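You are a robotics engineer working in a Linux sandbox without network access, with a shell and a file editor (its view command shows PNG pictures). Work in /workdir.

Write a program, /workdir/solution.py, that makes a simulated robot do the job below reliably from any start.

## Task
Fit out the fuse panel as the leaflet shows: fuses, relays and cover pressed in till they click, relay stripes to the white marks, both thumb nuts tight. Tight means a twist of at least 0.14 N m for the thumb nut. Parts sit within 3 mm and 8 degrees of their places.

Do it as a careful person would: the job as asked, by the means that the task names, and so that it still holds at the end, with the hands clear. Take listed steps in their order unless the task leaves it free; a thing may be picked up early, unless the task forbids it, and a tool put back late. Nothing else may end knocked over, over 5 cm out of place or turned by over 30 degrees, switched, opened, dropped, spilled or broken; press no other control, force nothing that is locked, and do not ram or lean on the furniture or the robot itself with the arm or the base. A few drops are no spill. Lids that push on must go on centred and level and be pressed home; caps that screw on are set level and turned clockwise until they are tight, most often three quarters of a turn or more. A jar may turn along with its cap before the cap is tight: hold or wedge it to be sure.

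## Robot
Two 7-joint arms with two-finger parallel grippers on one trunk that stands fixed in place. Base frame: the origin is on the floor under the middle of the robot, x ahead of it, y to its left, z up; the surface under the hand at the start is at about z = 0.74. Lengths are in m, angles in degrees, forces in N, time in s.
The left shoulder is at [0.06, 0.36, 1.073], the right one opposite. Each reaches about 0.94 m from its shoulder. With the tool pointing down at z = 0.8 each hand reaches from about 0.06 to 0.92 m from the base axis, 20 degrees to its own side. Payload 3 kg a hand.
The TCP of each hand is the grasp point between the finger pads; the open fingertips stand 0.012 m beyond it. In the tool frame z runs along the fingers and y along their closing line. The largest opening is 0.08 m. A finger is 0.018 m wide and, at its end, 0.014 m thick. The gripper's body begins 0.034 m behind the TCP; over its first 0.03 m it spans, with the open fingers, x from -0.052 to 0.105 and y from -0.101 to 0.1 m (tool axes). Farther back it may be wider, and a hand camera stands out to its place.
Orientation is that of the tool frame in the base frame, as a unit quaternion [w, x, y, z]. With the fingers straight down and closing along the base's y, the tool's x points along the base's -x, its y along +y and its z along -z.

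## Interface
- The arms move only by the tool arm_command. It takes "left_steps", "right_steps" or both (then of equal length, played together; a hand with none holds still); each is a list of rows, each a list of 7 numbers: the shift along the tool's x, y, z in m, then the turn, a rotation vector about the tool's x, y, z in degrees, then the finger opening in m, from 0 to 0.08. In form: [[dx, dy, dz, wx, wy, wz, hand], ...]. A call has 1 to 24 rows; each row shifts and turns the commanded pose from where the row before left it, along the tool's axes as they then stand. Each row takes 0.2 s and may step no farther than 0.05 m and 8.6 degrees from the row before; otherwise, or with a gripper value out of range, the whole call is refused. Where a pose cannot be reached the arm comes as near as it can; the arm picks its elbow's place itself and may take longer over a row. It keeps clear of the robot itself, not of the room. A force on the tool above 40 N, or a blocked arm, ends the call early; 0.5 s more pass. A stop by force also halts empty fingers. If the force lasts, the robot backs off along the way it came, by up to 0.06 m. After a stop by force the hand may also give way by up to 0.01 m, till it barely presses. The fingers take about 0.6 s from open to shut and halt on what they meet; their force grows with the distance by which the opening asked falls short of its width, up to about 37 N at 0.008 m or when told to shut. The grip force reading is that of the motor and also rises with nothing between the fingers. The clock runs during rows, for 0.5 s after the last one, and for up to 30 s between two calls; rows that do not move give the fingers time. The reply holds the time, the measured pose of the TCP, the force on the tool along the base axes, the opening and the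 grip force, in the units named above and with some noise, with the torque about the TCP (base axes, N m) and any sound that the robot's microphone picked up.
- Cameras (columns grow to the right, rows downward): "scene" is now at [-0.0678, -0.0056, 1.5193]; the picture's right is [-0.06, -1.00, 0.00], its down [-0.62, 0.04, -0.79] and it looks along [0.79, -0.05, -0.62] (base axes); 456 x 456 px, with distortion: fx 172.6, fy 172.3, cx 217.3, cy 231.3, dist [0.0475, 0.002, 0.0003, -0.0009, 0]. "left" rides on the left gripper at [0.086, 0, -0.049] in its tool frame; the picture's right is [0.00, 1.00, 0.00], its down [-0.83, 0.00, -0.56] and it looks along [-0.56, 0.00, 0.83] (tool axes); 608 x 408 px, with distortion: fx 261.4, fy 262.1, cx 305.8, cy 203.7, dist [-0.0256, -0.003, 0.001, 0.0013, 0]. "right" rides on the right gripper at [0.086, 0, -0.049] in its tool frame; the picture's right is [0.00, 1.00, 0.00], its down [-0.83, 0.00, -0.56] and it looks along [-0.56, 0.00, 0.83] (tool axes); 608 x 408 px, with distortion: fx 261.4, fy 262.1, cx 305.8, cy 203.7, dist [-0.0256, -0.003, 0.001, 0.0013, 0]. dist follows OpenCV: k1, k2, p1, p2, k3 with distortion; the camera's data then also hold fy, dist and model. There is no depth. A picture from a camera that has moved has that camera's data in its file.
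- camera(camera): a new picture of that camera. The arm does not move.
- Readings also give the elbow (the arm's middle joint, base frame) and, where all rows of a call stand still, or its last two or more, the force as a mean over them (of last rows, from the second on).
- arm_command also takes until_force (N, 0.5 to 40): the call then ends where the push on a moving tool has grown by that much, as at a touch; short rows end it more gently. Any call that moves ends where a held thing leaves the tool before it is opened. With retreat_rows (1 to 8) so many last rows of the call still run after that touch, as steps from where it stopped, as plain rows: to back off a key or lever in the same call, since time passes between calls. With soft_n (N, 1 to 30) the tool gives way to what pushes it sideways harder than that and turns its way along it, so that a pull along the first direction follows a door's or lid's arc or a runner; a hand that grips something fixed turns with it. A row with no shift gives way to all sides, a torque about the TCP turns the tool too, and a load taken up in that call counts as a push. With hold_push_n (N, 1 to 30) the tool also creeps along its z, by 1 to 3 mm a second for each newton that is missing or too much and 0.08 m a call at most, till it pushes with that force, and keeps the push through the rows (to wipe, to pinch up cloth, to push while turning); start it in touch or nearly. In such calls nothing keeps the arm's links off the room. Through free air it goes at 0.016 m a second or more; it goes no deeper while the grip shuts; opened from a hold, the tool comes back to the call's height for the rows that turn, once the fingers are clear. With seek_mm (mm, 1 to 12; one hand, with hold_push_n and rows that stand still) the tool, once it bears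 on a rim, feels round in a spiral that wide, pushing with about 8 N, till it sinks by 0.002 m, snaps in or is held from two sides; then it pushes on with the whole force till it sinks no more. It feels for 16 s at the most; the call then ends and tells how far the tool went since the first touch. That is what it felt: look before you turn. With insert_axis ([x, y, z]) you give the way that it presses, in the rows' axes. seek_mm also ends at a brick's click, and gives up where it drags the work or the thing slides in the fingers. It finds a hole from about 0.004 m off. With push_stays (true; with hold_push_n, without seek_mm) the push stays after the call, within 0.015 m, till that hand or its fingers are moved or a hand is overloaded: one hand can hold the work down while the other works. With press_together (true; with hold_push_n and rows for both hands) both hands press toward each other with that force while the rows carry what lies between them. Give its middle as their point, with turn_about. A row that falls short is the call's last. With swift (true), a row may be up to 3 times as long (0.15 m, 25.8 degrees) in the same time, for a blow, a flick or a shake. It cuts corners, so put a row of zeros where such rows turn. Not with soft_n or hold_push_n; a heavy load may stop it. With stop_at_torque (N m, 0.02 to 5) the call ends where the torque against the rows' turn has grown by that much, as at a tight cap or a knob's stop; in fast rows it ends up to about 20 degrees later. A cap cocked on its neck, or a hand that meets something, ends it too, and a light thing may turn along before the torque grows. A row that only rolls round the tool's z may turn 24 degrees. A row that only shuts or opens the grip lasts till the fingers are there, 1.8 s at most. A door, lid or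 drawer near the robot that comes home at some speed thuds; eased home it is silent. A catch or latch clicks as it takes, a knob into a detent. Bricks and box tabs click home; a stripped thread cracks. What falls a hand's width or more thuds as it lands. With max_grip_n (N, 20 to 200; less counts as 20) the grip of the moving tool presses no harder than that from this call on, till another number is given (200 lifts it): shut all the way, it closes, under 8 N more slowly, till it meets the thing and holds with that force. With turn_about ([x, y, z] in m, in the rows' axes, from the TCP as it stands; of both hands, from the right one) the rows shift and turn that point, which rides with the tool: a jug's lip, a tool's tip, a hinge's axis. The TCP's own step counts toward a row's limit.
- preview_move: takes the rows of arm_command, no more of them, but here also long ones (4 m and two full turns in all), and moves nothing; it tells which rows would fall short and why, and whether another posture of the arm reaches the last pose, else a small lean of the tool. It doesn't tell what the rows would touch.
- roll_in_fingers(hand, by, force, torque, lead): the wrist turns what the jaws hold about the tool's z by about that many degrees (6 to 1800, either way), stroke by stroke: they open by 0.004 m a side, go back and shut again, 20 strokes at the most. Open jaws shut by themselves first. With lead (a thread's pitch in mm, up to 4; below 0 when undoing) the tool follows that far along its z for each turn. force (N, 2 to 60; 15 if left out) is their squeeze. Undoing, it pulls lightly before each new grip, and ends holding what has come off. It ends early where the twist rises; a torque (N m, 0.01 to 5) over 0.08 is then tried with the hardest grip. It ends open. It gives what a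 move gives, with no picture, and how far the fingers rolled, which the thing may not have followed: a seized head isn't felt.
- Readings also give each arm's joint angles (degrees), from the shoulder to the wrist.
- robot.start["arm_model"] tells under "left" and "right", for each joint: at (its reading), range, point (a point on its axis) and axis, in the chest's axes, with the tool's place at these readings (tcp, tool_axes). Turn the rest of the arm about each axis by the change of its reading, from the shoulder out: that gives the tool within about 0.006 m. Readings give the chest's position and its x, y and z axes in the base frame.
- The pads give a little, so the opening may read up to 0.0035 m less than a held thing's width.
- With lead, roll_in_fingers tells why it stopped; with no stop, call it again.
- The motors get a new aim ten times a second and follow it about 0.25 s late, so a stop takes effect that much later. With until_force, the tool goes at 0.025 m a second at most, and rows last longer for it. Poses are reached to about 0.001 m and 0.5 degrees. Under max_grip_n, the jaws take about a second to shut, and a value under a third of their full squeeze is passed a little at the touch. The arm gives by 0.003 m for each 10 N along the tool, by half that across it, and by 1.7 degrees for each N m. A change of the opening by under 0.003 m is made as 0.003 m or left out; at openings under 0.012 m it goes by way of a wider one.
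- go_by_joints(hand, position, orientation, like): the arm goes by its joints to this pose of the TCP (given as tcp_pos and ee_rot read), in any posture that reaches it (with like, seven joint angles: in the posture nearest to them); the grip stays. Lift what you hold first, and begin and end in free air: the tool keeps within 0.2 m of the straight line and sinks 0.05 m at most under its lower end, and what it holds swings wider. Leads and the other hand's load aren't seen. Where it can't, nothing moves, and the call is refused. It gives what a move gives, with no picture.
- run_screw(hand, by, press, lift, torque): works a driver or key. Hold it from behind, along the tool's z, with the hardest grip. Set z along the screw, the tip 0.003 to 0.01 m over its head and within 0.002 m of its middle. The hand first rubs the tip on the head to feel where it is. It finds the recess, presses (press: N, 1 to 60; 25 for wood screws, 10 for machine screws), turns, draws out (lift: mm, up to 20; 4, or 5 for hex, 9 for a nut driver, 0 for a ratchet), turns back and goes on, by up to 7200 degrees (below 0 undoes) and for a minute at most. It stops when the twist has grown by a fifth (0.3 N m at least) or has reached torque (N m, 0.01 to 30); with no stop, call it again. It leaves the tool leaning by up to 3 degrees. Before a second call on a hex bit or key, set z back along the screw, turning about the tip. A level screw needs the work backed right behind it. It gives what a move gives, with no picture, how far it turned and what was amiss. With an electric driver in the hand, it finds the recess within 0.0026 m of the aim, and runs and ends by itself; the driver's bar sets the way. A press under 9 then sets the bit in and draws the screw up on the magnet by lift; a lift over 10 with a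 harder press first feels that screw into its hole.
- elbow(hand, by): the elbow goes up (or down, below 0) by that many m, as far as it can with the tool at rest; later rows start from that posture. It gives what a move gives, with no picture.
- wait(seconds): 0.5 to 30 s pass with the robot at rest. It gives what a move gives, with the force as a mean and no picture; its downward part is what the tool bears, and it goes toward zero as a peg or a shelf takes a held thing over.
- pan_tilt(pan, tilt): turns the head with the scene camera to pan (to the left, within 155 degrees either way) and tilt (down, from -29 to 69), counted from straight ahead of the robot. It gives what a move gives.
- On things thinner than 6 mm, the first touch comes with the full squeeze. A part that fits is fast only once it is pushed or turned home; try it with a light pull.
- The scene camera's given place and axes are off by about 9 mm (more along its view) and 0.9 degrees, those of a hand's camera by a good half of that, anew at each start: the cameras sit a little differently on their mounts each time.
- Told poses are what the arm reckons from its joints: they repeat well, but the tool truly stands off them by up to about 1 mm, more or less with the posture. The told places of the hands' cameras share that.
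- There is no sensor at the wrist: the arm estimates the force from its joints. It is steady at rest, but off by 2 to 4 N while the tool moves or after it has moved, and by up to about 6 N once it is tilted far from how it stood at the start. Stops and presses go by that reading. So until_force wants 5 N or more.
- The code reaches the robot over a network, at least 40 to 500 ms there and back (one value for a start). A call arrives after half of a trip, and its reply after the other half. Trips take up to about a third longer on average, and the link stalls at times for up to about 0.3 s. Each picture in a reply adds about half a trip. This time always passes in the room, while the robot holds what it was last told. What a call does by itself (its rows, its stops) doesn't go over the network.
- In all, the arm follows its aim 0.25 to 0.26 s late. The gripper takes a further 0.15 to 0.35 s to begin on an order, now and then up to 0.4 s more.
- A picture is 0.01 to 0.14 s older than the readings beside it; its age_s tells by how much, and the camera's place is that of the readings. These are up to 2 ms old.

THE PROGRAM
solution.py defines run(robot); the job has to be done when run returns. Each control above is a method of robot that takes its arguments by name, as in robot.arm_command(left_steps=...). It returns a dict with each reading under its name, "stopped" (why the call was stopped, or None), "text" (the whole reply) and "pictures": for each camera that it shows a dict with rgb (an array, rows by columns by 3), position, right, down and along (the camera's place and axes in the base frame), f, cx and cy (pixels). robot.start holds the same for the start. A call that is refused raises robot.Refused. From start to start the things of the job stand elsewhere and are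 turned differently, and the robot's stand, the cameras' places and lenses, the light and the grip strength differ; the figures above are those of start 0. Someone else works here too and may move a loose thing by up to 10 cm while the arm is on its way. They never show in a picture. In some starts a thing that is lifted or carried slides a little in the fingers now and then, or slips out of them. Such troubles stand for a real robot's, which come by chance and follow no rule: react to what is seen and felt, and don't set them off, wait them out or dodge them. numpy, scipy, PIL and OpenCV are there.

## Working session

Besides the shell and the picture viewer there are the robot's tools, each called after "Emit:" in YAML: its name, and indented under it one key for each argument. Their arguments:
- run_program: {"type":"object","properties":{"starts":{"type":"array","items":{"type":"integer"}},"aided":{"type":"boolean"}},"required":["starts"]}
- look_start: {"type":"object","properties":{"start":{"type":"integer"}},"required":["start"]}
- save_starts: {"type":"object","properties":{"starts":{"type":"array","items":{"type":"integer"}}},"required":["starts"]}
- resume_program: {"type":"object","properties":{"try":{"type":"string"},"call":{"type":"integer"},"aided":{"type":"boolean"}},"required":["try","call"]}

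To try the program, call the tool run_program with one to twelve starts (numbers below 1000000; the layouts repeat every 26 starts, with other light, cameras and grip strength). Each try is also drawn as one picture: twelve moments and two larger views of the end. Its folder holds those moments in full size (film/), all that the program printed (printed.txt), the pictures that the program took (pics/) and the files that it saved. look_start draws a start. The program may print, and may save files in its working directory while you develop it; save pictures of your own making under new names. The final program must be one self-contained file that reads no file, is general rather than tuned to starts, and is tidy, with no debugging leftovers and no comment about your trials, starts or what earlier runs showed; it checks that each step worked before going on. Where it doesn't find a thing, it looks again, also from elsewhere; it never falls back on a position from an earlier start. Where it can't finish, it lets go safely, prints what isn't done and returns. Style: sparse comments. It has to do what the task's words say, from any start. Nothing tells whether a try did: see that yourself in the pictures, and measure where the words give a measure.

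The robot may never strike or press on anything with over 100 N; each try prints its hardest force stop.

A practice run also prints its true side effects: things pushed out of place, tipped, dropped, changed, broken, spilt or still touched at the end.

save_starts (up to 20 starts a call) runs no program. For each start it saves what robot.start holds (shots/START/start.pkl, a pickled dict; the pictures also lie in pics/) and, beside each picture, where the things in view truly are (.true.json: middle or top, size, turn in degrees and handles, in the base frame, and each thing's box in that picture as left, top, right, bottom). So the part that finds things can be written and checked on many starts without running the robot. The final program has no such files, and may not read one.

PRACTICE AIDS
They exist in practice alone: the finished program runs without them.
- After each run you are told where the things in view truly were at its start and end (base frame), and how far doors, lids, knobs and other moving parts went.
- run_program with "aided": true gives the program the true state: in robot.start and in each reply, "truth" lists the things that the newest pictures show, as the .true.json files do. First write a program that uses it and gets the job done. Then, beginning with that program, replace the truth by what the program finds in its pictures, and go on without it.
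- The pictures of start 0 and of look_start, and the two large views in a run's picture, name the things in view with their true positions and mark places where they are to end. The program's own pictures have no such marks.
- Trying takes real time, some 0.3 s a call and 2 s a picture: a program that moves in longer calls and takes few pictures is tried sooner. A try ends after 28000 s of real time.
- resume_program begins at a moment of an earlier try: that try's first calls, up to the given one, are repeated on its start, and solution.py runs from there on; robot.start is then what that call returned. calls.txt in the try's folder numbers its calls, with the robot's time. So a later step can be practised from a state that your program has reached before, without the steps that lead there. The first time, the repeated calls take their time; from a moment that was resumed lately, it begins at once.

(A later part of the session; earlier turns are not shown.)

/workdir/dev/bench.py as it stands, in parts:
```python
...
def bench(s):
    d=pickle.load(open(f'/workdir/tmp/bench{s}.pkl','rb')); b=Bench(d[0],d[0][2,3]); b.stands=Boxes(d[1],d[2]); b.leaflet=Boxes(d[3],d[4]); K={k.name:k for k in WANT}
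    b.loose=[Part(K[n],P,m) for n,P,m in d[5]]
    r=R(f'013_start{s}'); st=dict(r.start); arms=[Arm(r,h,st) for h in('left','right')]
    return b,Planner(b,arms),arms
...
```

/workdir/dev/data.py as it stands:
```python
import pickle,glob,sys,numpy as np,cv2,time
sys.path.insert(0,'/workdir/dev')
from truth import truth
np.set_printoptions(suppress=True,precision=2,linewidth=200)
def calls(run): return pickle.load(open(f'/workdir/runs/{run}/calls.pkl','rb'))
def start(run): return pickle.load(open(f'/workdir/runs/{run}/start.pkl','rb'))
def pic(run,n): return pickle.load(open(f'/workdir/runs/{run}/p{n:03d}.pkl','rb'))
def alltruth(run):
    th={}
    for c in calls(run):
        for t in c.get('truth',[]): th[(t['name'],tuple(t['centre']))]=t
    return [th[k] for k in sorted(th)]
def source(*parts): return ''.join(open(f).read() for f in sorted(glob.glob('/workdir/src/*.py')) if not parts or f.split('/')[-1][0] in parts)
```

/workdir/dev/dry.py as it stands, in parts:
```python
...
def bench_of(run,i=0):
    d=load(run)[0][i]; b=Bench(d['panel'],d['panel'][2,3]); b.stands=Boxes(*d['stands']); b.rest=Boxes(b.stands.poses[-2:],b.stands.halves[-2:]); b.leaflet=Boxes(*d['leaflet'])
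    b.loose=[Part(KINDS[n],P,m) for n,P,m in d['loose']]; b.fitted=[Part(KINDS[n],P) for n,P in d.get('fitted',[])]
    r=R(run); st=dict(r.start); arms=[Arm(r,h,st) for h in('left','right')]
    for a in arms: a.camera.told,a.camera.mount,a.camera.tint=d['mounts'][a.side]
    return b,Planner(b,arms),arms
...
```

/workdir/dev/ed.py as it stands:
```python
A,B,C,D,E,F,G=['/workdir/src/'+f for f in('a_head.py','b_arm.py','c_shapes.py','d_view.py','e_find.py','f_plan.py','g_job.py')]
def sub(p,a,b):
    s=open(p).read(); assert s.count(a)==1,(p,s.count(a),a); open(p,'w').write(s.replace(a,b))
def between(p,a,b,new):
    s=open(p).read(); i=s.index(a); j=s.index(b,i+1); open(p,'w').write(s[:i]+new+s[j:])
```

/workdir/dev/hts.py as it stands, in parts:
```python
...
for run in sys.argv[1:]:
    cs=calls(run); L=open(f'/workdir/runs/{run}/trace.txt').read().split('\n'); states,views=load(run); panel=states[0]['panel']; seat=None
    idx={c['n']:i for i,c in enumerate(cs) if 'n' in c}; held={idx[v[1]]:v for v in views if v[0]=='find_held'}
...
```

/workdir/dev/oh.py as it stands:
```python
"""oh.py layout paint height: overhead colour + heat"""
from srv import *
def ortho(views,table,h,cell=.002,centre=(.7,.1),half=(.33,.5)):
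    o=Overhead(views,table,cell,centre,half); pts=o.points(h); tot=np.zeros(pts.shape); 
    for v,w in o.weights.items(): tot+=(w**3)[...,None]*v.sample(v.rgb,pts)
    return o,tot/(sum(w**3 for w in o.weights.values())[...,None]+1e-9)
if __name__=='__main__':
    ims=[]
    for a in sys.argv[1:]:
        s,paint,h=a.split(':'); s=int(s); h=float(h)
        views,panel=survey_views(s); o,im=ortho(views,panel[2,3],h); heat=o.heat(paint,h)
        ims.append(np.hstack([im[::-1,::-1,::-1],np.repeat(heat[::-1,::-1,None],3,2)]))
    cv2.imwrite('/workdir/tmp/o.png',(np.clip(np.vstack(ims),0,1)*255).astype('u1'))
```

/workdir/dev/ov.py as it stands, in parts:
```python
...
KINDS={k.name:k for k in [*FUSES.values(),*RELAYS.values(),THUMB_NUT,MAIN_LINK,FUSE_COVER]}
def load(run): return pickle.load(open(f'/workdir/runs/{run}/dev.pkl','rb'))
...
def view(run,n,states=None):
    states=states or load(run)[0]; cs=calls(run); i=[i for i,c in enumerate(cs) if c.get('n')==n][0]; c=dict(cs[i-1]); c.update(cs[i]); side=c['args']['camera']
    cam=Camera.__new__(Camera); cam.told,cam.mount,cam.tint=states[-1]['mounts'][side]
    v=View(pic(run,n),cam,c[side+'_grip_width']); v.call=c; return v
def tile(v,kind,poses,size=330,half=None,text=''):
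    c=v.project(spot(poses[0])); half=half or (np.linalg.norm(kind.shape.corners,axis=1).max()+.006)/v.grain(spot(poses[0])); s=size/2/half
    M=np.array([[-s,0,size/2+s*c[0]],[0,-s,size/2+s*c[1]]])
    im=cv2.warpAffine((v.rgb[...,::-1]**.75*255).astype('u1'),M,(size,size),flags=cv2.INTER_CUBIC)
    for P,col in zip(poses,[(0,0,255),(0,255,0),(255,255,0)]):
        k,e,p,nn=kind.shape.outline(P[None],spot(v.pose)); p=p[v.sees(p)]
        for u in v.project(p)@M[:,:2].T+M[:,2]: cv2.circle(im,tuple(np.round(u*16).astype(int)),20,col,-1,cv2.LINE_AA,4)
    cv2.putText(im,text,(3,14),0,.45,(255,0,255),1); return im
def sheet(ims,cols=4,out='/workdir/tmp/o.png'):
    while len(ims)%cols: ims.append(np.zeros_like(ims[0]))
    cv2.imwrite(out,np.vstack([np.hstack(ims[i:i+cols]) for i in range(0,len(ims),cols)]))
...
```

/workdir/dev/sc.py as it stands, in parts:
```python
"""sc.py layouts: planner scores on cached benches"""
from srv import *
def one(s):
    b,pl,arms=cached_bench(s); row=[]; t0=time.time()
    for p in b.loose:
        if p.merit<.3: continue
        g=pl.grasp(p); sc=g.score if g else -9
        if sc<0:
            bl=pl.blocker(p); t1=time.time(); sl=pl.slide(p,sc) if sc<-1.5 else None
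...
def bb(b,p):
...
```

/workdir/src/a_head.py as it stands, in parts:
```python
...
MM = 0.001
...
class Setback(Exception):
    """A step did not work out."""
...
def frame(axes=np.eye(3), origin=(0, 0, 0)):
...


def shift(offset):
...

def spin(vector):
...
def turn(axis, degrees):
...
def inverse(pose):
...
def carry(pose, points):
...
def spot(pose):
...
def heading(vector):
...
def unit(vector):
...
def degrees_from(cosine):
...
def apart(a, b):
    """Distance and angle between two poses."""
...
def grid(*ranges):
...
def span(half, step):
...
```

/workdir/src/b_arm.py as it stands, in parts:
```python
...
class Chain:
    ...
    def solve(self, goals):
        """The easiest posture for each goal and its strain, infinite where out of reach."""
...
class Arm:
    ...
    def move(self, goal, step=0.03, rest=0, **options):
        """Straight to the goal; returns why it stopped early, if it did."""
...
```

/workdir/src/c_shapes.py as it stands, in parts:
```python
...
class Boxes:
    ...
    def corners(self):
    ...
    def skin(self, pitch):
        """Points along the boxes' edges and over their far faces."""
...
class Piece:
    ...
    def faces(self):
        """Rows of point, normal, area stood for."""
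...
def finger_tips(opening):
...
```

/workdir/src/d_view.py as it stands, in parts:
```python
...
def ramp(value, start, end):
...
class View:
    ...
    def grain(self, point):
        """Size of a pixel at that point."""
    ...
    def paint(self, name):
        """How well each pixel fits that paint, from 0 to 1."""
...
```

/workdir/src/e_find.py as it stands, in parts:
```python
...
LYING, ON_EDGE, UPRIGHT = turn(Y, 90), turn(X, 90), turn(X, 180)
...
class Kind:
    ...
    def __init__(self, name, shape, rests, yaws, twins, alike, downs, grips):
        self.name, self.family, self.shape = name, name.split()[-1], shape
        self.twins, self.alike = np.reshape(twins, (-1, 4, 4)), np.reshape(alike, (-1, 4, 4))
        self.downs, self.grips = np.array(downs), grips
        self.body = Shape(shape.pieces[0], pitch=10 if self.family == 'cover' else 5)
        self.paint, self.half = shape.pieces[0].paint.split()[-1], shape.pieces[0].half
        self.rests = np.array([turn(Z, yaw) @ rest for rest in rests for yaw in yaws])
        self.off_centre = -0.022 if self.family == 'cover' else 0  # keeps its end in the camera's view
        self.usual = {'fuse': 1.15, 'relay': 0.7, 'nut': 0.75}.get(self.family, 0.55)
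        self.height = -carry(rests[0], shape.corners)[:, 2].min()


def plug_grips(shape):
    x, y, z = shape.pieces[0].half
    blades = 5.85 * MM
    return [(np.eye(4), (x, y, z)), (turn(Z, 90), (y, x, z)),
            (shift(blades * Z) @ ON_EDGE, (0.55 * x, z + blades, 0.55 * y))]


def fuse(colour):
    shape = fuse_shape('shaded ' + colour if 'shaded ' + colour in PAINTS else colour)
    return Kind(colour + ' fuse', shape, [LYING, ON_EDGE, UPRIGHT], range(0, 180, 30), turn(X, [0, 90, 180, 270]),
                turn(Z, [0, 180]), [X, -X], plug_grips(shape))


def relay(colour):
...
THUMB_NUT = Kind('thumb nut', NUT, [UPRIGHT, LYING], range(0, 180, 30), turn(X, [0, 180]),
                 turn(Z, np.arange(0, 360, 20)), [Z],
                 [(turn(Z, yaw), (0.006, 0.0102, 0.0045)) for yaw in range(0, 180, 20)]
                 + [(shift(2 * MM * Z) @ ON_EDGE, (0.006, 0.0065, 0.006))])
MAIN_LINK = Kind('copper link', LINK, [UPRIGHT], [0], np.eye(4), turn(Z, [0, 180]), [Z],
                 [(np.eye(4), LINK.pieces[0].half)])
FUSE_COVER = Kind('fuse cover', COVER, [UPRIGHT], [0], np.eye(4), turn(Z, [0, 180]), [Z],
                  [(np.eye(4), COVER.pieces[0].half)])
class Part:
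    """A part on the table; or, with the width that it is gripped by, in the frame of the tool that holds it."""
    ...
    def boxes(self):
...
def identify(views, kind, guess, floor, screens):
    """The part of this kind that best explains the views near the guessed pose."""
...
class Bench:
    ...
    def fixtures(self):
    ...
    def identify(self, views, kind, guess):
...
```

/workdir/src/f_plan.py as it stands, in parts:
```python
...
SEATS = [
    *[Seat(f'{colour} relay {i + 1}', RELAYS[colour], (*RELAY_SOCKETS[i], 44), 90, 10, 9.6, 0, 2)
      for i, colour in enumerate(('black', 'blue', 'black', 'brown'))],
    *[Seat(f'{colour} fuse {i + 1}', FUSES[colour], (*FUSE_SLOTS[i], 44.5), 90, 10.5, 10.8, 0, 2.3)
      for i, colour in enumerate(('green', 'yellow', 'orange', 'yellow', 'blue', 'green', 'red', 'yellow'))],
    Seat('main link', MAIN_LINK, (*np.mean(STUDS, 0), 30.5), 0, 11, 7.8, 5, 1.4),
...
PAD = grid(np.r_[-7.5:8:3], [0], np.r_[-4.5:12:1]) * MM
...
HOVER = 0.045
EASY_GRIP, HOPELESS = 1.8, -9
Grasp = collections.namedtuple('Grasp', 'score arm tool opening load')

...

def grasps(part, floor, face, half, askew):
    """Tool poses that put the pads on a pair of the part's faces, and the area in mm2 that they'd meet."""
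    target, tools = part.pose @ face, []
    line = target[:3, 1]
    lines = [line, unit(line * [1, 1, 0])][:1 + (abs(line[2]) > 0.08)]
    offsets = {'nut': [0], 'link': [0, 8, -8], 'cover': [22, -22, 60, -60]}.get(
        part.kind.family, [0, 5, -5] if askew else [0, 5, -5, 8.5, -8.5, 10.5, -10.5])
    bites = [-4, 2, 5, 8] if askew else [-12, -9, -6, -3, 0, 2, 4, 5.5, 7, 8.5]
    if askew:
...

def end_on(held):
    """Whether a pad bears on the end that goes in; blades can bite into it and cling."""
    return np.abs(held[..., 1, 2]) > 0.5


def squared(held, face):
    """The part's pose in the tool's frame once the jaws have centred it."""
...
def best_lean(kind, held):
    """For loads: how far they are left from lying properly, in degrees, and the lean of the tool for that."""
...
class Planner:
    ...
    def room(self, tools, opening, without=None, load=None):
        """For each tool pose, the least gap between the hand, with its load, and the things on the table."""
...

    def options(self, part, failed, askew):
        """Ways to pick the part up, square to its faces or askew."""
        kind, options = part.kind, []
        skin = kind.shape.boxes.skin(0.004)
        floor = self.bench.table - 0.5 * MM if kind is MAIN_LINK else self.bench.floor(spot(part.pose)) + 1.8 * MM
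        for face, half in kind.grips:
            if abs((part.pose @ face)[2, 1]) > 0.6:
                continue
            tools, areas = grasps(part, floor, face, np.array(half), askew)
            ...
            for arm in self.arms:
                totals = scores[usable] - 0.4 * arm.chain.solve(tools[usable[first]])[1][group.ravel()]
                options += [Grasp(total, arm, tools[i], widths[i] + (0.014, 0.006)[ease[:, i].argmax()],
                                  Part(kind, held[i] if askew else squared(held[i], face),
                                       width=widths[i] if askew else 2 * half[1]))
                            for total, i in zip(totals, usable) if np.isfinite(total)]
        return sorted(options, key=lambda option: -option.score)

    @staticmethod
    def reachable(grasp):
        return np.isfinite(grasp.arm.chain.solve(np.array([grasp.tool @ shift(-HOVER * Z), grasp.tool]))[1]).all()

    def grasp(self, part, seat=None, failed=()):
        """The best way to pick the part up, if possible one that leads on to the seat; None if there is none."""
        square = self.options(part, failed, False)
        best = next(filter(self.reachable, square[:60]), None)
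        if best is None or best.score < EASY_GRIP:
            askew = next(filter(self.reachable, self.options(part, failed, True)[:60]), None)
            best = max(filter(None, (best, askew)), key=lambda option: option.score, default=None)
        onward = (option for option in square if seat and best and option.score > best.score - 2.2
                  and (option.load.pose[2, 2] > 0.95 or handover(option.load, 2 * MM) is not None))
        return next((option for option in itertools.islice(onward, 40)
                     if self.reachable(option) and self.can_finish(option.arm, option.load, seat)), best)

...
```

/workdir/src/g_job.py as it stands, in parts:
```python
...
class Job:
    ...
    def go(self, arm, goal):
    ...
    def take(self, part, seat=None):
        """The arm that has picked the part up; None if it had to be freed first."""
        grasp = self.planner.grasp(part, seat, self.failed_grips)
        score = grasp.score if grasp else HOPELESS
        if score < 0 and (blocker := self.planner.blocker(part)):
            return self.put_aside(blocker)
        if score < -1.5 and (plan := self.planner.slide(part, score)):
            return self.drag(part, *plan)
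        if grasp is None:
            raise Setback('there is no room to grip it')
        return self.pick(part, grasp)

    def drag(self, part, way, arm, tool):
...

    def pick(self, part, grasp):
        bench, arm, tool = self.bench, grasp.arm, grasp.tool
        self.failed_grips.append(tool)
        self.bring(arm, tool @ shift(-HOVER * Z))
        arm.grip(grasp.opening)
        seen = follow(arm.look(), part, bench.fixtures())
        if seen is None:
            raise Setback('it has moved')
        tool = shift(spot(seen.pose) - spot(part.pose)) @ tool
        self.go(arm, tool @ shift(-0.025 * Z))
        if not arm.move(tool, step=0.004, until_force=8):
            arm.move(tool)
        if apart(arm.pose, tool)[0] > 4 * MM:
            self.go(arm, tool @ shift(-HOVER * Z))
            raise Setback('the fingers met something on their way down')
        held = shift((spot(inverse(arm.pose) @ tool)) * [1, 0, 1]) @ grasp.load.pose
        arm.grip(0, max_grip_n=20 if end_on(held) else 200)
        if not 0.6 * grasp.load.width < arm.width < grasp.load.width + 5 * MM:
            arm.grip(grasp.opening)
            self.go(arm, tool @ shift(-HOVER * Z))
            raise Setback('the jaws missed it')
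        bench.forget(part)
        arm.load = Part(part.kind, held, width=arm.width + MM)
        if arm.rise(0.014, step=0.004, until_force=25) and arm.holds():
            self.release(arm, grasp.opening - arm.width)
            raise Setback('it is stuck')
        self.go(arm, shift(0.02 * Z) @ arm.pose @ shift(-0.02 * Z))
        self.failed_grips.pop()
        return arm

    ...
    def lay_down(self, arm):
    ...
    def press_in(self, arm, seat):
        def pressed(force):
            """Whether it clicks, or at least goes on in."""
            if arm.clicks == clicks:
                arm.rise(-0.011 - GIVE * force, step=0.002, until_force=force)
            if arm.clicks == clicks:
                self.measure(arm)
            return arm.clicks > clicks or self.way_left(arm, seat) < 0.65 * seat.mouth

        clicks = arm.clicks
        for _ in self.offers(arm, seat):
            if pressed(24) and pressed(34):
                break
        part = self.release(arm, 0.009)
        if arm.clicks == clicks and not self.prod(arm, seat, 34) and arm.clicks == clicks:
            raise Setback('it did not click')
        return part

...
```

```bash
cd /workdir/runs; for r in 020_start12 020_start2; do grep -B5 "SETBACK.*way down" $r/trace.txt | grep -v "picture\|^--" | cut -c1-170 | sed 's/arm_co//' | head -24; echo; done; cd ../dev; python3 - <<'E'
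from ov import *
ims=[]
for run,calls_ in (('020_start12',(54,115,189)),('020_start2',(53,74,103,138))):
    st,vs=load(run); cs=calls(run)
    for c in calls_:
        n=[x['n'] for x in cs[:c+2] if 'n' in x][-1]
        r=[r for r in vs if r[1]==n][0]; v=view(run,n,st)
        ims.append(tile(v,KINDS[r[4]],[r[5]],300,half=.06/v.grain(spot(r[5])),text=f'{run[4:]} {c} {r[0]}'))
sheet(ims,4)
E
```

```text
[54] << follow <yellow fuse m1.06 [788.7, 169.1, 744.0] z[0.92, -0.39, -0.0] x[-0.0, 0.0, -1.0] w0.0> = <yellow fuse m1.13 [788.1, 168.8, 744.0] z[0.92, -0.4, -0.0] x[-0.
[55]    l 1 0.03400000000000013  t 118.9 [0.796, 0.1651, 0.7792] F [1.2, -0.3, 0.6] Mz -0.09 w 0.0339 q [14, 62, 1, 66, -1, 53, -8]  
[56]    l 7 0.03400000000000013 {'until_force': 8} t 120.5 [0.7964, 0.1659, 0.7705] F [-0.5, -0.7, -0.3] Mz -0.06 w 0.0339 q [14, 62, 1, 65, -1, 52, -8]  stopped in
[57]    l 1 0.03400000000000013  t 121.5 [0.7955, 0.1647, 0.7981] F [1.3, -2.0, 0.8] Mz -0.14 w 0.0339 q [14, 59, 1, 67, -1, 54, -8]  
[57] !! SETBACK in pick <yellow fuse m1.06 [788.7, 169.1, 744.0] z[0.92, -0.39, -0.0] x[-0.0, 0.0, -1.0] w0.0> G(s1.1 left T([796.5, 165.7, 753.5] yaw-23 tilt0) open34 <y
[100] << follow <yellow fuse m1.09 [788.7, 169.1, 743.9] z[0.92, -0.39, -0.0] x[-0.0, 0.0, -1.0] w0.0> = <yellow fuse m0.94 [789.7, 169.1, 743.9] z[0.92, -0.4, -0.0] x[0.
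[101]    l 1 0.03400000000000008  t 251.2 [0.7974, 0.166, 0.7794] F [-0.3, -0.2, 1.1] Mz -0.11 w 0.0344 q [8, 62, 11, 65, -12, 54, -183]  
[102]    l 7 0.03400000000000008 {'until_force': 8} t 253.0 [0.797, 0.1658, 0.7704] F [0.2, 0.7, -0.3] Mz -0.05 w 0.0344 q [8, 64, 11, 64, -12, 54, -183]  stopped i
[103]    l 1 0.03400000000000008  t 254.1 [0.7976, 0.1661, 0.7983] F [1.0, -0.5, 0.7] Mz -0.26 w 0.0344 q [8, 60, 11, 65, -12, 56, -183]  
[103] !! SETBACK in pick <yellow fuse m1.09 [788.7, 169.1, 743.9] z[0.92, -0.39, -0.0] x[-0.0, 0.0, -1.0] w0.0> G(s1.1 left T([796.5, 165.8, 753.5] yaw157 tilt0) open34 <
[115] << follow <yellow fuse m1.18 [807.4, 103.0, 744.0] z[-0.09, -1.0, -0.0] x[0.0, 0.0, -1.0] w0.0> = <yellow fuse m0.80 [807.2, 102.9, 744.0] z[-0.1, -0.99, -0.0] x[0.
[116]    l 1 0.04790045318310207  t 294.6 [0.8015, 0.098, 0.7791] F [0.7, 0.6, 0.2] Mz -0.12 w 0.048 q [20, 69, -1, 51, 1, 60, 14]  
[117]    l 7 0.04790045318310207 {'until_force': 8} t 296.4 [0.8014, 0.0979, 0.7706] F [0.4, -0.1, 0.6] Mz -0.11 w 0.048 q [20, 70, 0, 50, 1, 60, 14]  stopped in ro
[118]    l 1 0.04790045318310207  t 297.4 [0.8013, 0.0975, 0.7976] F [1.9, 0.1, 1.1] Mz -0.02 w 0.048 q [20, 67, -1, 52, 1, 61, 14]  
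[118] !! SETBACK in pick <yellow fuse m1.18 [807.4, 103.0, 744.0] z[-0.09, -1.0, -0.0] x[0.0, 0.0, -1.0] w0.0> G(s-0.2 left T([801.9, 97.6, 753.5] yaw-5 tilt0) open48 <ye
[173] << follow <yellow fuse m1.18 [807.5, 103.0, 744.1] z[-0.09, -1.0, -0.0] x[-0.0, 0.0, -1.0] w0.0> = <yellow fuse m1.33 [807.9, 102.9, 744.2] z[-0.08, -1.0, -0.0] x[-
[174]    l 1 0.0479  t 447.7 [0.8025, 0.0975, 0.7806] F [1.1, -0.4, 0.5] Mz -0.13 w 0.048 q [17, 70, 4, 50, -4, 61, -164]  
[175]    l 7 0.0479 {'until_force': 8} t 449.4 [0.802, 0.0971, 0.7704] F [-0.8, 1.3, 0.1] Mz -0.03 w 0.048 q [17, 71, 4, 49, -4, 60, -165]  stopped in row 5 (left h
[176]    l 1 0.0479  t 450.5 [0.8023, 0.0979, 0.7994] F [0.2, 0.2, 1.0] Mz -0.12 w 0.048 q [17, 67, 4, 52, -5, 61, -164]  
[176] !! SETBACK in pick <yellow fuse m1.18 [807.5, 103.0, 744.1] z[-0.09, -1.0, -0.0] x[-0.0, 0.0, -1.0] w0.0> G(s-1.1 left T([802.0, 97.6, 754.8] yaw175 tilt0) open48 <
[189] << follow <green fuse m0.75 [809.1, -28.2, 744.2] z[0.3, 0.95, -0.0] x[-0.0, -0.0, -1.0] w0.0> = <green fuse m0.50 [807.0, -28.3, 744.2] z[0.3, 0.95, 0.0] x[-0.0, 0
[190]    r 1 0.04790001497801814  t 489.1 [0.8003, -0.0201, 0.7793] F [1.2, -0.8, 0.2] Mz -0.04 w 0.0476 q [26, 69, 1, 54, -15, 47, -127]  
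[191]    r 7 0.04790001497801814 {'until_force': 8} t 490.9 [0.8029, -0.0201, 0.7721] F [0.5, 0.4, -0.7] Mz -0.04 w 0.0476 q [26, 71, 1, 52, -15, 47, -127]  stopped
[192]    r 1 0.04790001497801814  t 492.0 [0.7945, -0.0194, 0.7987] F [-0.8, -0.2, -1.3] Mz -0.14 w 0.0476 q [26, 65, 1, 59, -16, 46, -126]  

[53] << follow <green fuse m0.76 [756.2, 106.1, 744.5] z[-0.11, 0.99, 0.0] x[-0.0, 0.0, -1.0] w0.0> = <green fuse m0.74 [756.3, 106.8, 744.5] z[-0.14, 0.99, -0.0] x[0.0, 
[54]    l 1 0.039899999999999936  t 118.2 [0.7553, 0.1126, 0.7796] F [1.1, -1.8, 0.6] Mz -0.15 w 0.0399 q [20, 56, 0, 76, 0, 48, 26]  
[55]    l 7 0.039899999999999936 {'until_force': 8} t 120.5 [0.7559, 0.1124, 0.7611] F [0.5, -0.7, 3.3] Mz -0.13 w 0.0399 q [20, 59, 0, 74, 0, 48, 26]  stopped in r
[56]    l 2 0.039899999999999936  t 121.6 [0.7544, 0.1126, 0.7967] F [1.3, -1.3, -0.4] Mz -0.08 w 0.0399 q [20, 54, 0, 76, 0, 50, 27]  
[56] !! SETBACK in pick <green fuse m0.76 [756.2, 106.1, 744.5] z[-0.11, 0.99, 0.0] x[-0.0, 0.0, -1.0] w0.0> G(s-0.2 left T([755.6, 111.9, 753.6] yaw7 tilt0) open40 <gree
[74] << follow <green fuse m0.94 [756.6, 106.5, 744.3] z[-0.12, 0.99, -0.0] x[-0.0, -0.0, -1.0] w0.0> = <green fuse m0.71 [756.3, 106.1, 744.3] z[-0.12, 0.99, -0.0] x[-0.
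[75]    l 1 0.04790012366716115  t 186.0 [0.7503, 0.1115, 0.7791] F [-0.4, 2.3, 0.1] Mz -0.04 w 0.0479 q [17, 56, 4, 77, -5, 48, -151]  
[76]    l 7 0.04790012366716115 {'until_force': 8} t 187.8 [0.7508, 0.1114, 0.7703] F [1.2, -0.3, -0.9] Mz 0.17 w 0.0479 q [17, 57, 4, 76, -5, 48, -151]  stopped in
[77]    l 1 0.04790012366716115  t 188.8 [0.7503, 0.1119, 0.7978] F [0.7, -0.9, 0.1] Mz -0.03 w 0.0479 q [16, 53, 4, 78, -5, 48, -150]  
[77] !! SETBACK in pick <green fuse m0.94 [756.6, 106.5, 744.3] z[-0.12, 0.99, -0.0] x[-0.0, -0.0, -1.0] w0.0> G(s-0.4 left T([750.9, 111.7, 753.6] yaw-173 tilt0) open48 
[103] << follow <green fuse m0.89 [756.8, 106.3, 744.4] z[-0.13, 0.99, 0.0] x[-0.0, 0.0, -1.0] w0.0> = <green fuse m0.78 [756.6, 106.9, 744.4] z[-0.14, 0.99, -0.0] x[0.0,
[104]    l 1 0.047900000000000026  t 300.4 [0.7558, 0.1129, 0.7792] F [1.4, 0.7, 0.5] Mz -0.08 w 0.0479 q [19, 56, 0, 75, 0, 49, 27]  
[105]    l 7 0.047900000000000026 {'until_force': 8} t 302.6 [0.7554, 0.113, 0.7618] F [-1.4, 1.4, 0.0] Mz 0.11 w 0.0475 q [20, 58, 0, 75, 0, 47, 27]  stopped in ro
[106]    l 2 0.047900000000000026  t 303.7 [0.7561, 0.1127, 0.7986] F [1.2, 0.1, -0.1] Mz -0.2 w 0.0479 q [20, 54, 0, 76, 0, 50, 27]  
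[106] !! SETBACK in pick <green fuse m0.89 [756.8, 106.3, 744.4] z[-0.13, 0.99, 0.0] x[-0.0, 0.0, -1.0] w0.0> G(s-1.0 left T([756.0, 112.1, 753.6] yaw7 tilt0) open48 <gre
[138] << follow <yellow fuse m0.99 [762.5, 62.3, 749.2] z[-0.36, -0.92, 0.17] x[-0.09, -0.14, -0.99] w0.0> = <yellow fuse m0.97 [761.9, 63.2, 749.1] z[-0.35, -0.92, 0.18]
[139]    l 1 0.05430941865474981  t 428.6 [0.7607, 0.0618, 0.7868] F [1.9, 0.5, 0.5] Mz -0.14 w 0.0541 q [20, 60, 3, 68, 5, 50, 12]  
[140]    l 7 0.05430941865474981 {'until_force': 8} t 431.1 [0.7597, 0.0589, 0.7662] F [0.8, -0.1, 3.5] Mz 0.09 w 0.0538 q [20, 62, 3, 68, 5, 48, 12]  stopped in ro
[141]    l 2 0.05430941865474981  t 432.2 [0.7608, 0.0657, 0.8059] F [0.4, 0.4, 1.3] Mz -0.1 w 0.0541 q [19, 57, 3, 70, 5, 52, 11]  
[141] !! SETBACK in pick <yellow fuse m0.99 [762.5, 62.3, 749.2] z[-0.36, -0.92, 0.17] x[-0.09, -0.14, -0.99] w0.0> G(s-0.9 left T([760.5, 58.3, 761.5] yaw-7 tilt7) open5
```

View /workdir/tmp/o.png

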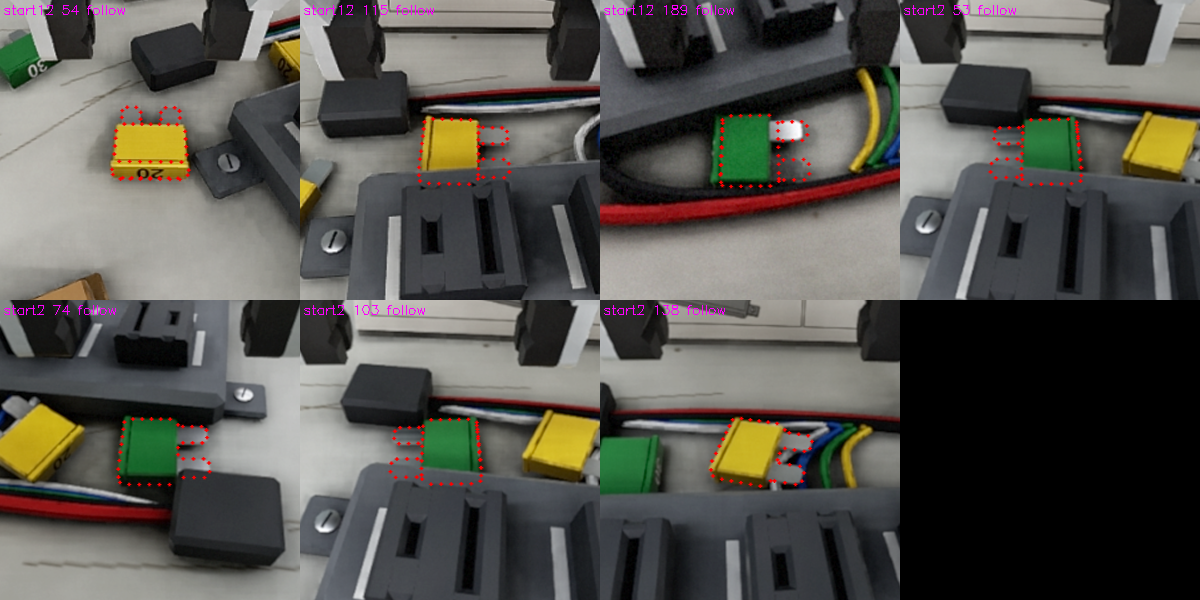

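```bash
cd /workdir/dev; python3 - <<'E'
from ed import *
between(E,"def plug_grips(shape):","def fuse(colour)",'''def plug_grips(shape):
    x, y, z = shape.pieces[0].half
    return [(np.eye(4), (x, y, z)), (turn(Z, 90), (y, x, z)), (ON_EDGE, (x, z, y))]


''')
sub(E,"""                turn(Z, [0, 180]), [X, -X], plug_grips(shape))
""","""                turn(Z, [0, 180]), [X, -X],
                plug_grips(shape) + [(shift(5.9 * MM * Z) @ ON_EDGE, (0.0022, 0.0169, 0.0077))])
""")
sub(E,"self.downs, self.grips = np.array(downs), grips","self.downs, self.grips = np.array(downs), [(face, np.array(half)) for face, half in grips]")
sub(F,"'score arm tool opening load')","'score arm tool opening load grip askew')")
between(F,"def grasps(part","def end_on",'''def grasps(part, face, half, askew):
    """Tool poses that put the pads on a pair of the part's faces."""
    target, tools = part.pose @ face, []
    line = target[:3, 1]
    lines = [line, unit(line * [1, 1, 0])][:1 + (abs(line[2]) > 0.08)]
    offsets = {'nut': [0], 'link': [0, 8, -8], 'cover': [22, -22, 60, -60]}.get(
        part.kind.family, [0, 5, -5] if askew else [0, 2.5, -2.5, 5, -5, 8.5, -8.5, 10.5, -10.5])
    bites = [-4, 2, 5, 9.3] if askew else [-12, -9, -6, -3, 0, 2, 4, 5.5, 7, 8.2, 9.3]
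    if askew:
        skews = span(45, 15) if part.kind.family in ('fuse', 'relay') else [0]
        lines = [(turn(Z, heading(line) + skew) @ turn(Y, slant))[:3, 0] for skew, slant in grid(skews, [0, -7, 7])]
    for closing in [side * line for line in lines for side in (1, -1)]:
        down = unit(closing * closing[2] - Z)
        base = frame(np.c_[np.cross(closing, down), closing, down], spot(target))
        local = inverse(base) @ target
        square = (np.degrees(np.arctan2(local[2, 0], local[0, 0])) + 45) % 90 - 45
        pitches = [square] + [pitch for pitch in range(-40, 21, 10) if abs(pitch - square) > 4]
        pitch, along, bite = grid([-42, -30, -15, 0, 14, 23] if askew else pitches, offsets, bites).T
        depth = (8 - bite) * MM - np.abs(local[2, :3]) @ half
        tools.append(base @ shift(np.c_[along * MM, 0 * along, depth]) @ turn(Y, -pitch) @ shift(-8 * MM * Z))
    return np.vstack(tools)


def kept_above(tools, floor, opening):
    """The tool poses with their fingertips raised to the floor, each only once."""
    sunk = np.maximum(floor - carry(tools, finger_tips(opening).corners().reshape(-1, 3))[..., 2].min(1), 0)
    down = unit(tools[:, :3, 1] * tools[:, 2:3, 1] - Z)
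    tools = shift(sunk[:, None] * down / down[:, 2:]) @ tools
    return tools[np.unique(np.round(tools[:, :3] * [50, 50, 50, 1000]).reshape(-1, 12), True, axis=0)[1]]


def pad_areas(tools, target, half):
    """In mm2, how much of the box's faces the worse-placed pad meets."""
    margins = half - np.abs(carry(inverse(target) @ tools[:, None], PAD + np.reshape([1, -1], (2, 1, 1)) * half[1] * Y))
    return 3 * (ramp(margins[..., 0], -MM, MM) * ramp(margins[..., 2], -MM, MM)).sum(2).min(1)


''')
between(F,"    def options(self","    @staticmethod",'''    def assess(self, part, grip, tools, failed, askew):
        """Those of the tool poses that will do for this grip, as grasps for either arm."""
        kind, (face, half), options = part.kind, grip, []
        floor = self.bench.table - 0.5 * MM if kind is MAIN_LINK else self.bench.floor(spot(part.pose)) + 1.8 * MM
        tools = kept_above(tools, floor, 2 * half[1] + 0.014)
        areas, held = pad_areas(tools, part.pose @ face, half), inverse(tools) @ part.pose
        x, y, z = np.moveaxis(np.abs(carry(held, kind.shape.boxes.skin(0.004))), -1, 0)
        widths = np.where(kind is THUMB_NUT, 2 * half[1], 2 * (y * (x < 0.011) * (z < 0.0126)).max(1))
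        skews = degrees_from(np.abs((held @ face)[:, 1, 1]))
        keep = (areas > 16) & (widths < 2 * half[1] + (5 + 0.7 * skews) * MM)
        tools, areas, held, widths, skews = (a[keep] for a in (tools, areas, held, widths, skews))
        rooms = np.empty((3, len(tools)))
        for width in np.unique(np.round(widths, 3)):
            alike = np.round(widths, 3) == width
            rooms[:, alike] = [self.room(tools[alike], width + 2 * gap, part) / MM for gap in (0.007, 0.003, 0)]
        rooms = np.minimum(rooms[:2], rooms[2])
        usable = np.flatnonzero(rooms.max(0) > -3)
        if not len(usable):
            return options
        ease = 0.4 * np.minimum(rooms, 4) + np.minimum(rooms, 0) + [[0.6], [0]]
        scores = (ease.max(0) + 0.6 * np.log2(np.minimum(areas, 160) / 25) - degrees_from(-tools[:, 2, 2]) / 40
                  - skews / 40 - 15 * np.abs(spot(held)[:, 0] - kind.off_centre) - best_lean(kind, held)[0] / 25
                  - end_on(held) * (0.6 + 0.7 * spot(face).any()))
        for pose in failed:
            distance, angle = apart(tools, pose)
            scores -= 1.5 * (distance < 0.02) * (angle < 25)
        _, first, group = np.unique(np.round(8 * tools[usable, :3, 1:3]).reshape(-1, 6), True, True, axis=0)
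        for arm in self.arms:
            totals = scores[usable] - 0.4 * arm.chain.solve(tools[usable[first]])[1][group.ravel()]
            for i in np.argsort(-totals)[:min(np.isfinite(totals).sum(), 600)]:
                total, i = totals[i], usable[i]
                load = Part(kind, held[i], width=widths[i]) if askew else Part(
                    kind, squared(held[i], face), width=2 * half[1])
                options.append(Grasp(total, arm, tools[i], widths[i] + (0.014, 0.006)[ease[:, i].argmax()], load,
                                     grip, askew))
        return options

    def options(self, part, failed, askew):
        """Ways to pick the part up, square to its faces or askew; the best first."""
        options = [option for grip in part.kind.grips if abs((part.pose @ grip[0])[2, 1]) < 0.6
                   for option in self.assess(part, grip, grasps(part, *grip, askew), failed, askew)]
        return sorted(options, key=lambda option: -option.score)

    def varied(self, part, options, failed):
        """The grasps together with chance variants of the best ones; the best first."""
        chance, tip = np.random.default_rng(0), shift(0.01 * Z)
        for spread in (1, 0.6, 0.4):
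            options = sorted(options, key=lambda option: -option.score)
            for grip in part.kind.grips:
                leaders = [option for option in options if option.grip is grip][:16]
                if leaders and leaders[0].score > options[0].score - 2.5:
                    steps = spread * chance.normal(size=(250, 6)) * [0.0025, 0.001, 0.0015, 0.05, 0.06, 0.1]
                    tools = np.resize([option.tool for option in leaders], (250, 4, 4)) @ tip
                    tools = tools @ shift(steps[:, :3]) @ spin(steps[:, 3:]) @ inverse(tip)
                    options += self.assess(part, grip, tools, failed, True)
        return sorted(options, key=lambda option: -option.score)

''')
between(F,"        if best is None or best.score < EASY_GRIP:","        onward =","""        if best is None or best.score < EASY_GRIP:
            best = next(filter(self.reachable, self.varied(
                part, square + self.options(part, failed, True), failed)[:100]), best)
""")
between(G,"        if not arm.move(tool, step=0.004, until_force=8):","        held = shift((spot","""        if not self.reach_down(arm, tool, part):
            self.go(arm, tool @ shift(-HOVER * Z))
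            raise Setback('the fingers met something on their way down')
""")
sub(G,"    def pick(self, part, grasp):",'''    def reach_down(self, arm, tool, part):
        """Fingers down around the part, a little to one side or another if they land on something."""
        asides = tool @ shift(np.array([X, -X, Y, -Y]) * 2.2 * MM)
        for goal in [tool, *asides[np.argsort(-self.planner.room(asides, arm.opening, part))[:3]]]:
            if goal is not tool:
                arm.move(goal @ shift((spot(inverse(goal) @ arm.pose)[2] - 0.005) * Z))
            if not arm.move(goal, step=0.004, until_force=8):
                arm.move(goal)
            if abs(spot(inverse(goal) @ arm.pose)[2]) < 3.5 * MM:
                return True
        return False

    def pick(self, part, grasp):''')
sub(G,"""        return self.pick(part, grasp)
""","""        arm = self.pick(part, grasp)
        return self.lay_down(arm) if grasp.askew else arm
""")
sub(G,'''"""The arm that has picked the part up; None if it had to be freed first."""''','''"""The arm that holds the part squarely; None if the part or a neighbour had to be moved first."""''')
E
grep -n "def carry" -A4 ../src/a_head.py; time python3 sc.py 12 2 19 23 17 13
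```

```text
53:def carry(pose, points):
54-    points = np.asarray(points, float)
55-    moved = points @ np.swapaxes(pose[..., :3, :3], -1, -2)
56-    return moved + (pose[..., :3, 3] if points.ndim == 1 else pose[..., None, :3, 3])
57-
12 (102s): yellow fuse [807  80 744] s-1.7 slide[ 0. 15.  0.] left z[ 0.  0. -1.] -> 1.8 10s | green fuse [809  11 747] s-2.2 slide[ -0. -35.   0.] right z[ 0.25  0.07 -0.97] -> -1.4 41s
2 (65s): yellow fuse [762  62 744] s-3.3 B:green fuse
19 (16s): 
23 (60s): yellow fuse [797 132 749] s-0.1
17 (32s): green fuse [899 307 744] s-0.9
13 (36s): 
real	2m50.014s
user	5m7.179s
sys	0m2.532s
```

```bash
cd /workdir/dev; grep -n "SETBACK\|>> inspect\|>> survey" ../runs/019_start18/trace.txt | tail -7 | cut -c1-200; cat > t9.py <<'E'
from oh import *
run='019_start18'; st=load(run)[0]; b,pl,arms=bench_of(run,-1); cs=calls(run)
i=[i for i,l in enumerate(open(f'/workdir/runs/{run}/trace.txt')) if 'did not click' in l]
line=open(f'/workdir/runs/{run}/trace.txt').readlines()[i[0]]; c0=int(line[1:line.index(']')])
ns=[c['n'] for c in cs[c0:] if 'n' in c][:2]; print(ns,[t for t in cs[[i for i,c in enumerate(cs) if c.get('n')==ns[0]][0]]['truth'] if 'cover' in t['name']])
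views=[view(run,n,st) for n in ns]; k=FUSE_COVER
g=b.panel@SEATS[-1].pose; g=shift([0,.003,.004])@g
p=identify(views,k,g,b.floor(spot(g)),b.fixtures()); print(p.merit,p.pose)
ims=[tile(v,k,[p.pose],400) for v in views]
for v in views:
    w=copy.copy(v); w.rgb=np.dstack([v.paint('glass')]*3); ims.append(tile(w,k,[p.pose],400))
sheet(ims,4)
E
python3 t9.py
```

```text
1212:[869] >> inspect <thumb nut m0.65 [460.8, 1.4, 749.2] z[-0.0, 0.0, -1.0] x[-0.51, 0.86, 0.0] w0.0>
1328:[968] >> inspect <fuse cover m0.80 [853.8, 457.0, 760.4] z[0.0, -0.0, -1.0] x[0.54, -0.84, 0.0] w0.0>
1399:[1021] !! SETBACK in press_in left fuse cover : it did not click
1403:[1022] >> inspect <fuse cover m0.65 [630.2, 124.8, 786.8] z[0.0, 0.0, -1.0] x[0.0, 1.0, 0.0] w0.0>
1411:[1029] >> survey 
1472:[1088] >> survey 
1528:[1142] >> survey 
[134, 135] [{'name': 'fuse cover', 'centre': [0.63, 0.118, 0.787], 'size': [0.193, 0.045, 0.04], 'yaw': 90.0, 'tilt': 4, 'foot_top_z': [0.76, 0.814]}]
-0.11311314783032482 [[ 0.    1.    0.01  0.63]
 [ 1.   -0.    0.08  0.12]
 [ 0.08  0.01 -1.    0.79]
 [ 0.    0.    0.    1.  ]]
```

View /workdir/tmp/o.png

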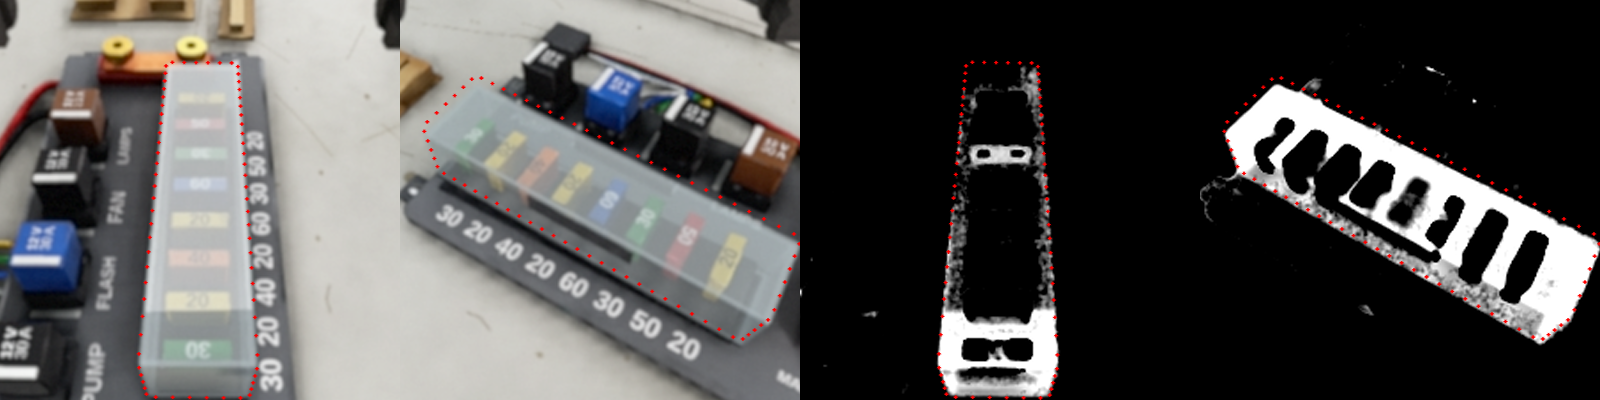

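```bash
cd /workdir; ls; wc -l src/*
```

```text
dev
pics
runs
shots
solution.py
src
start0
tmp
  100 src/a_head.py
  148 src/b_arm.py
  232 src/c_shapes.py
  360 src/d_view.py
  280 src/e_find.py
  330 src/f_plan.py
  439 src/g_job.py
 1889 total
```

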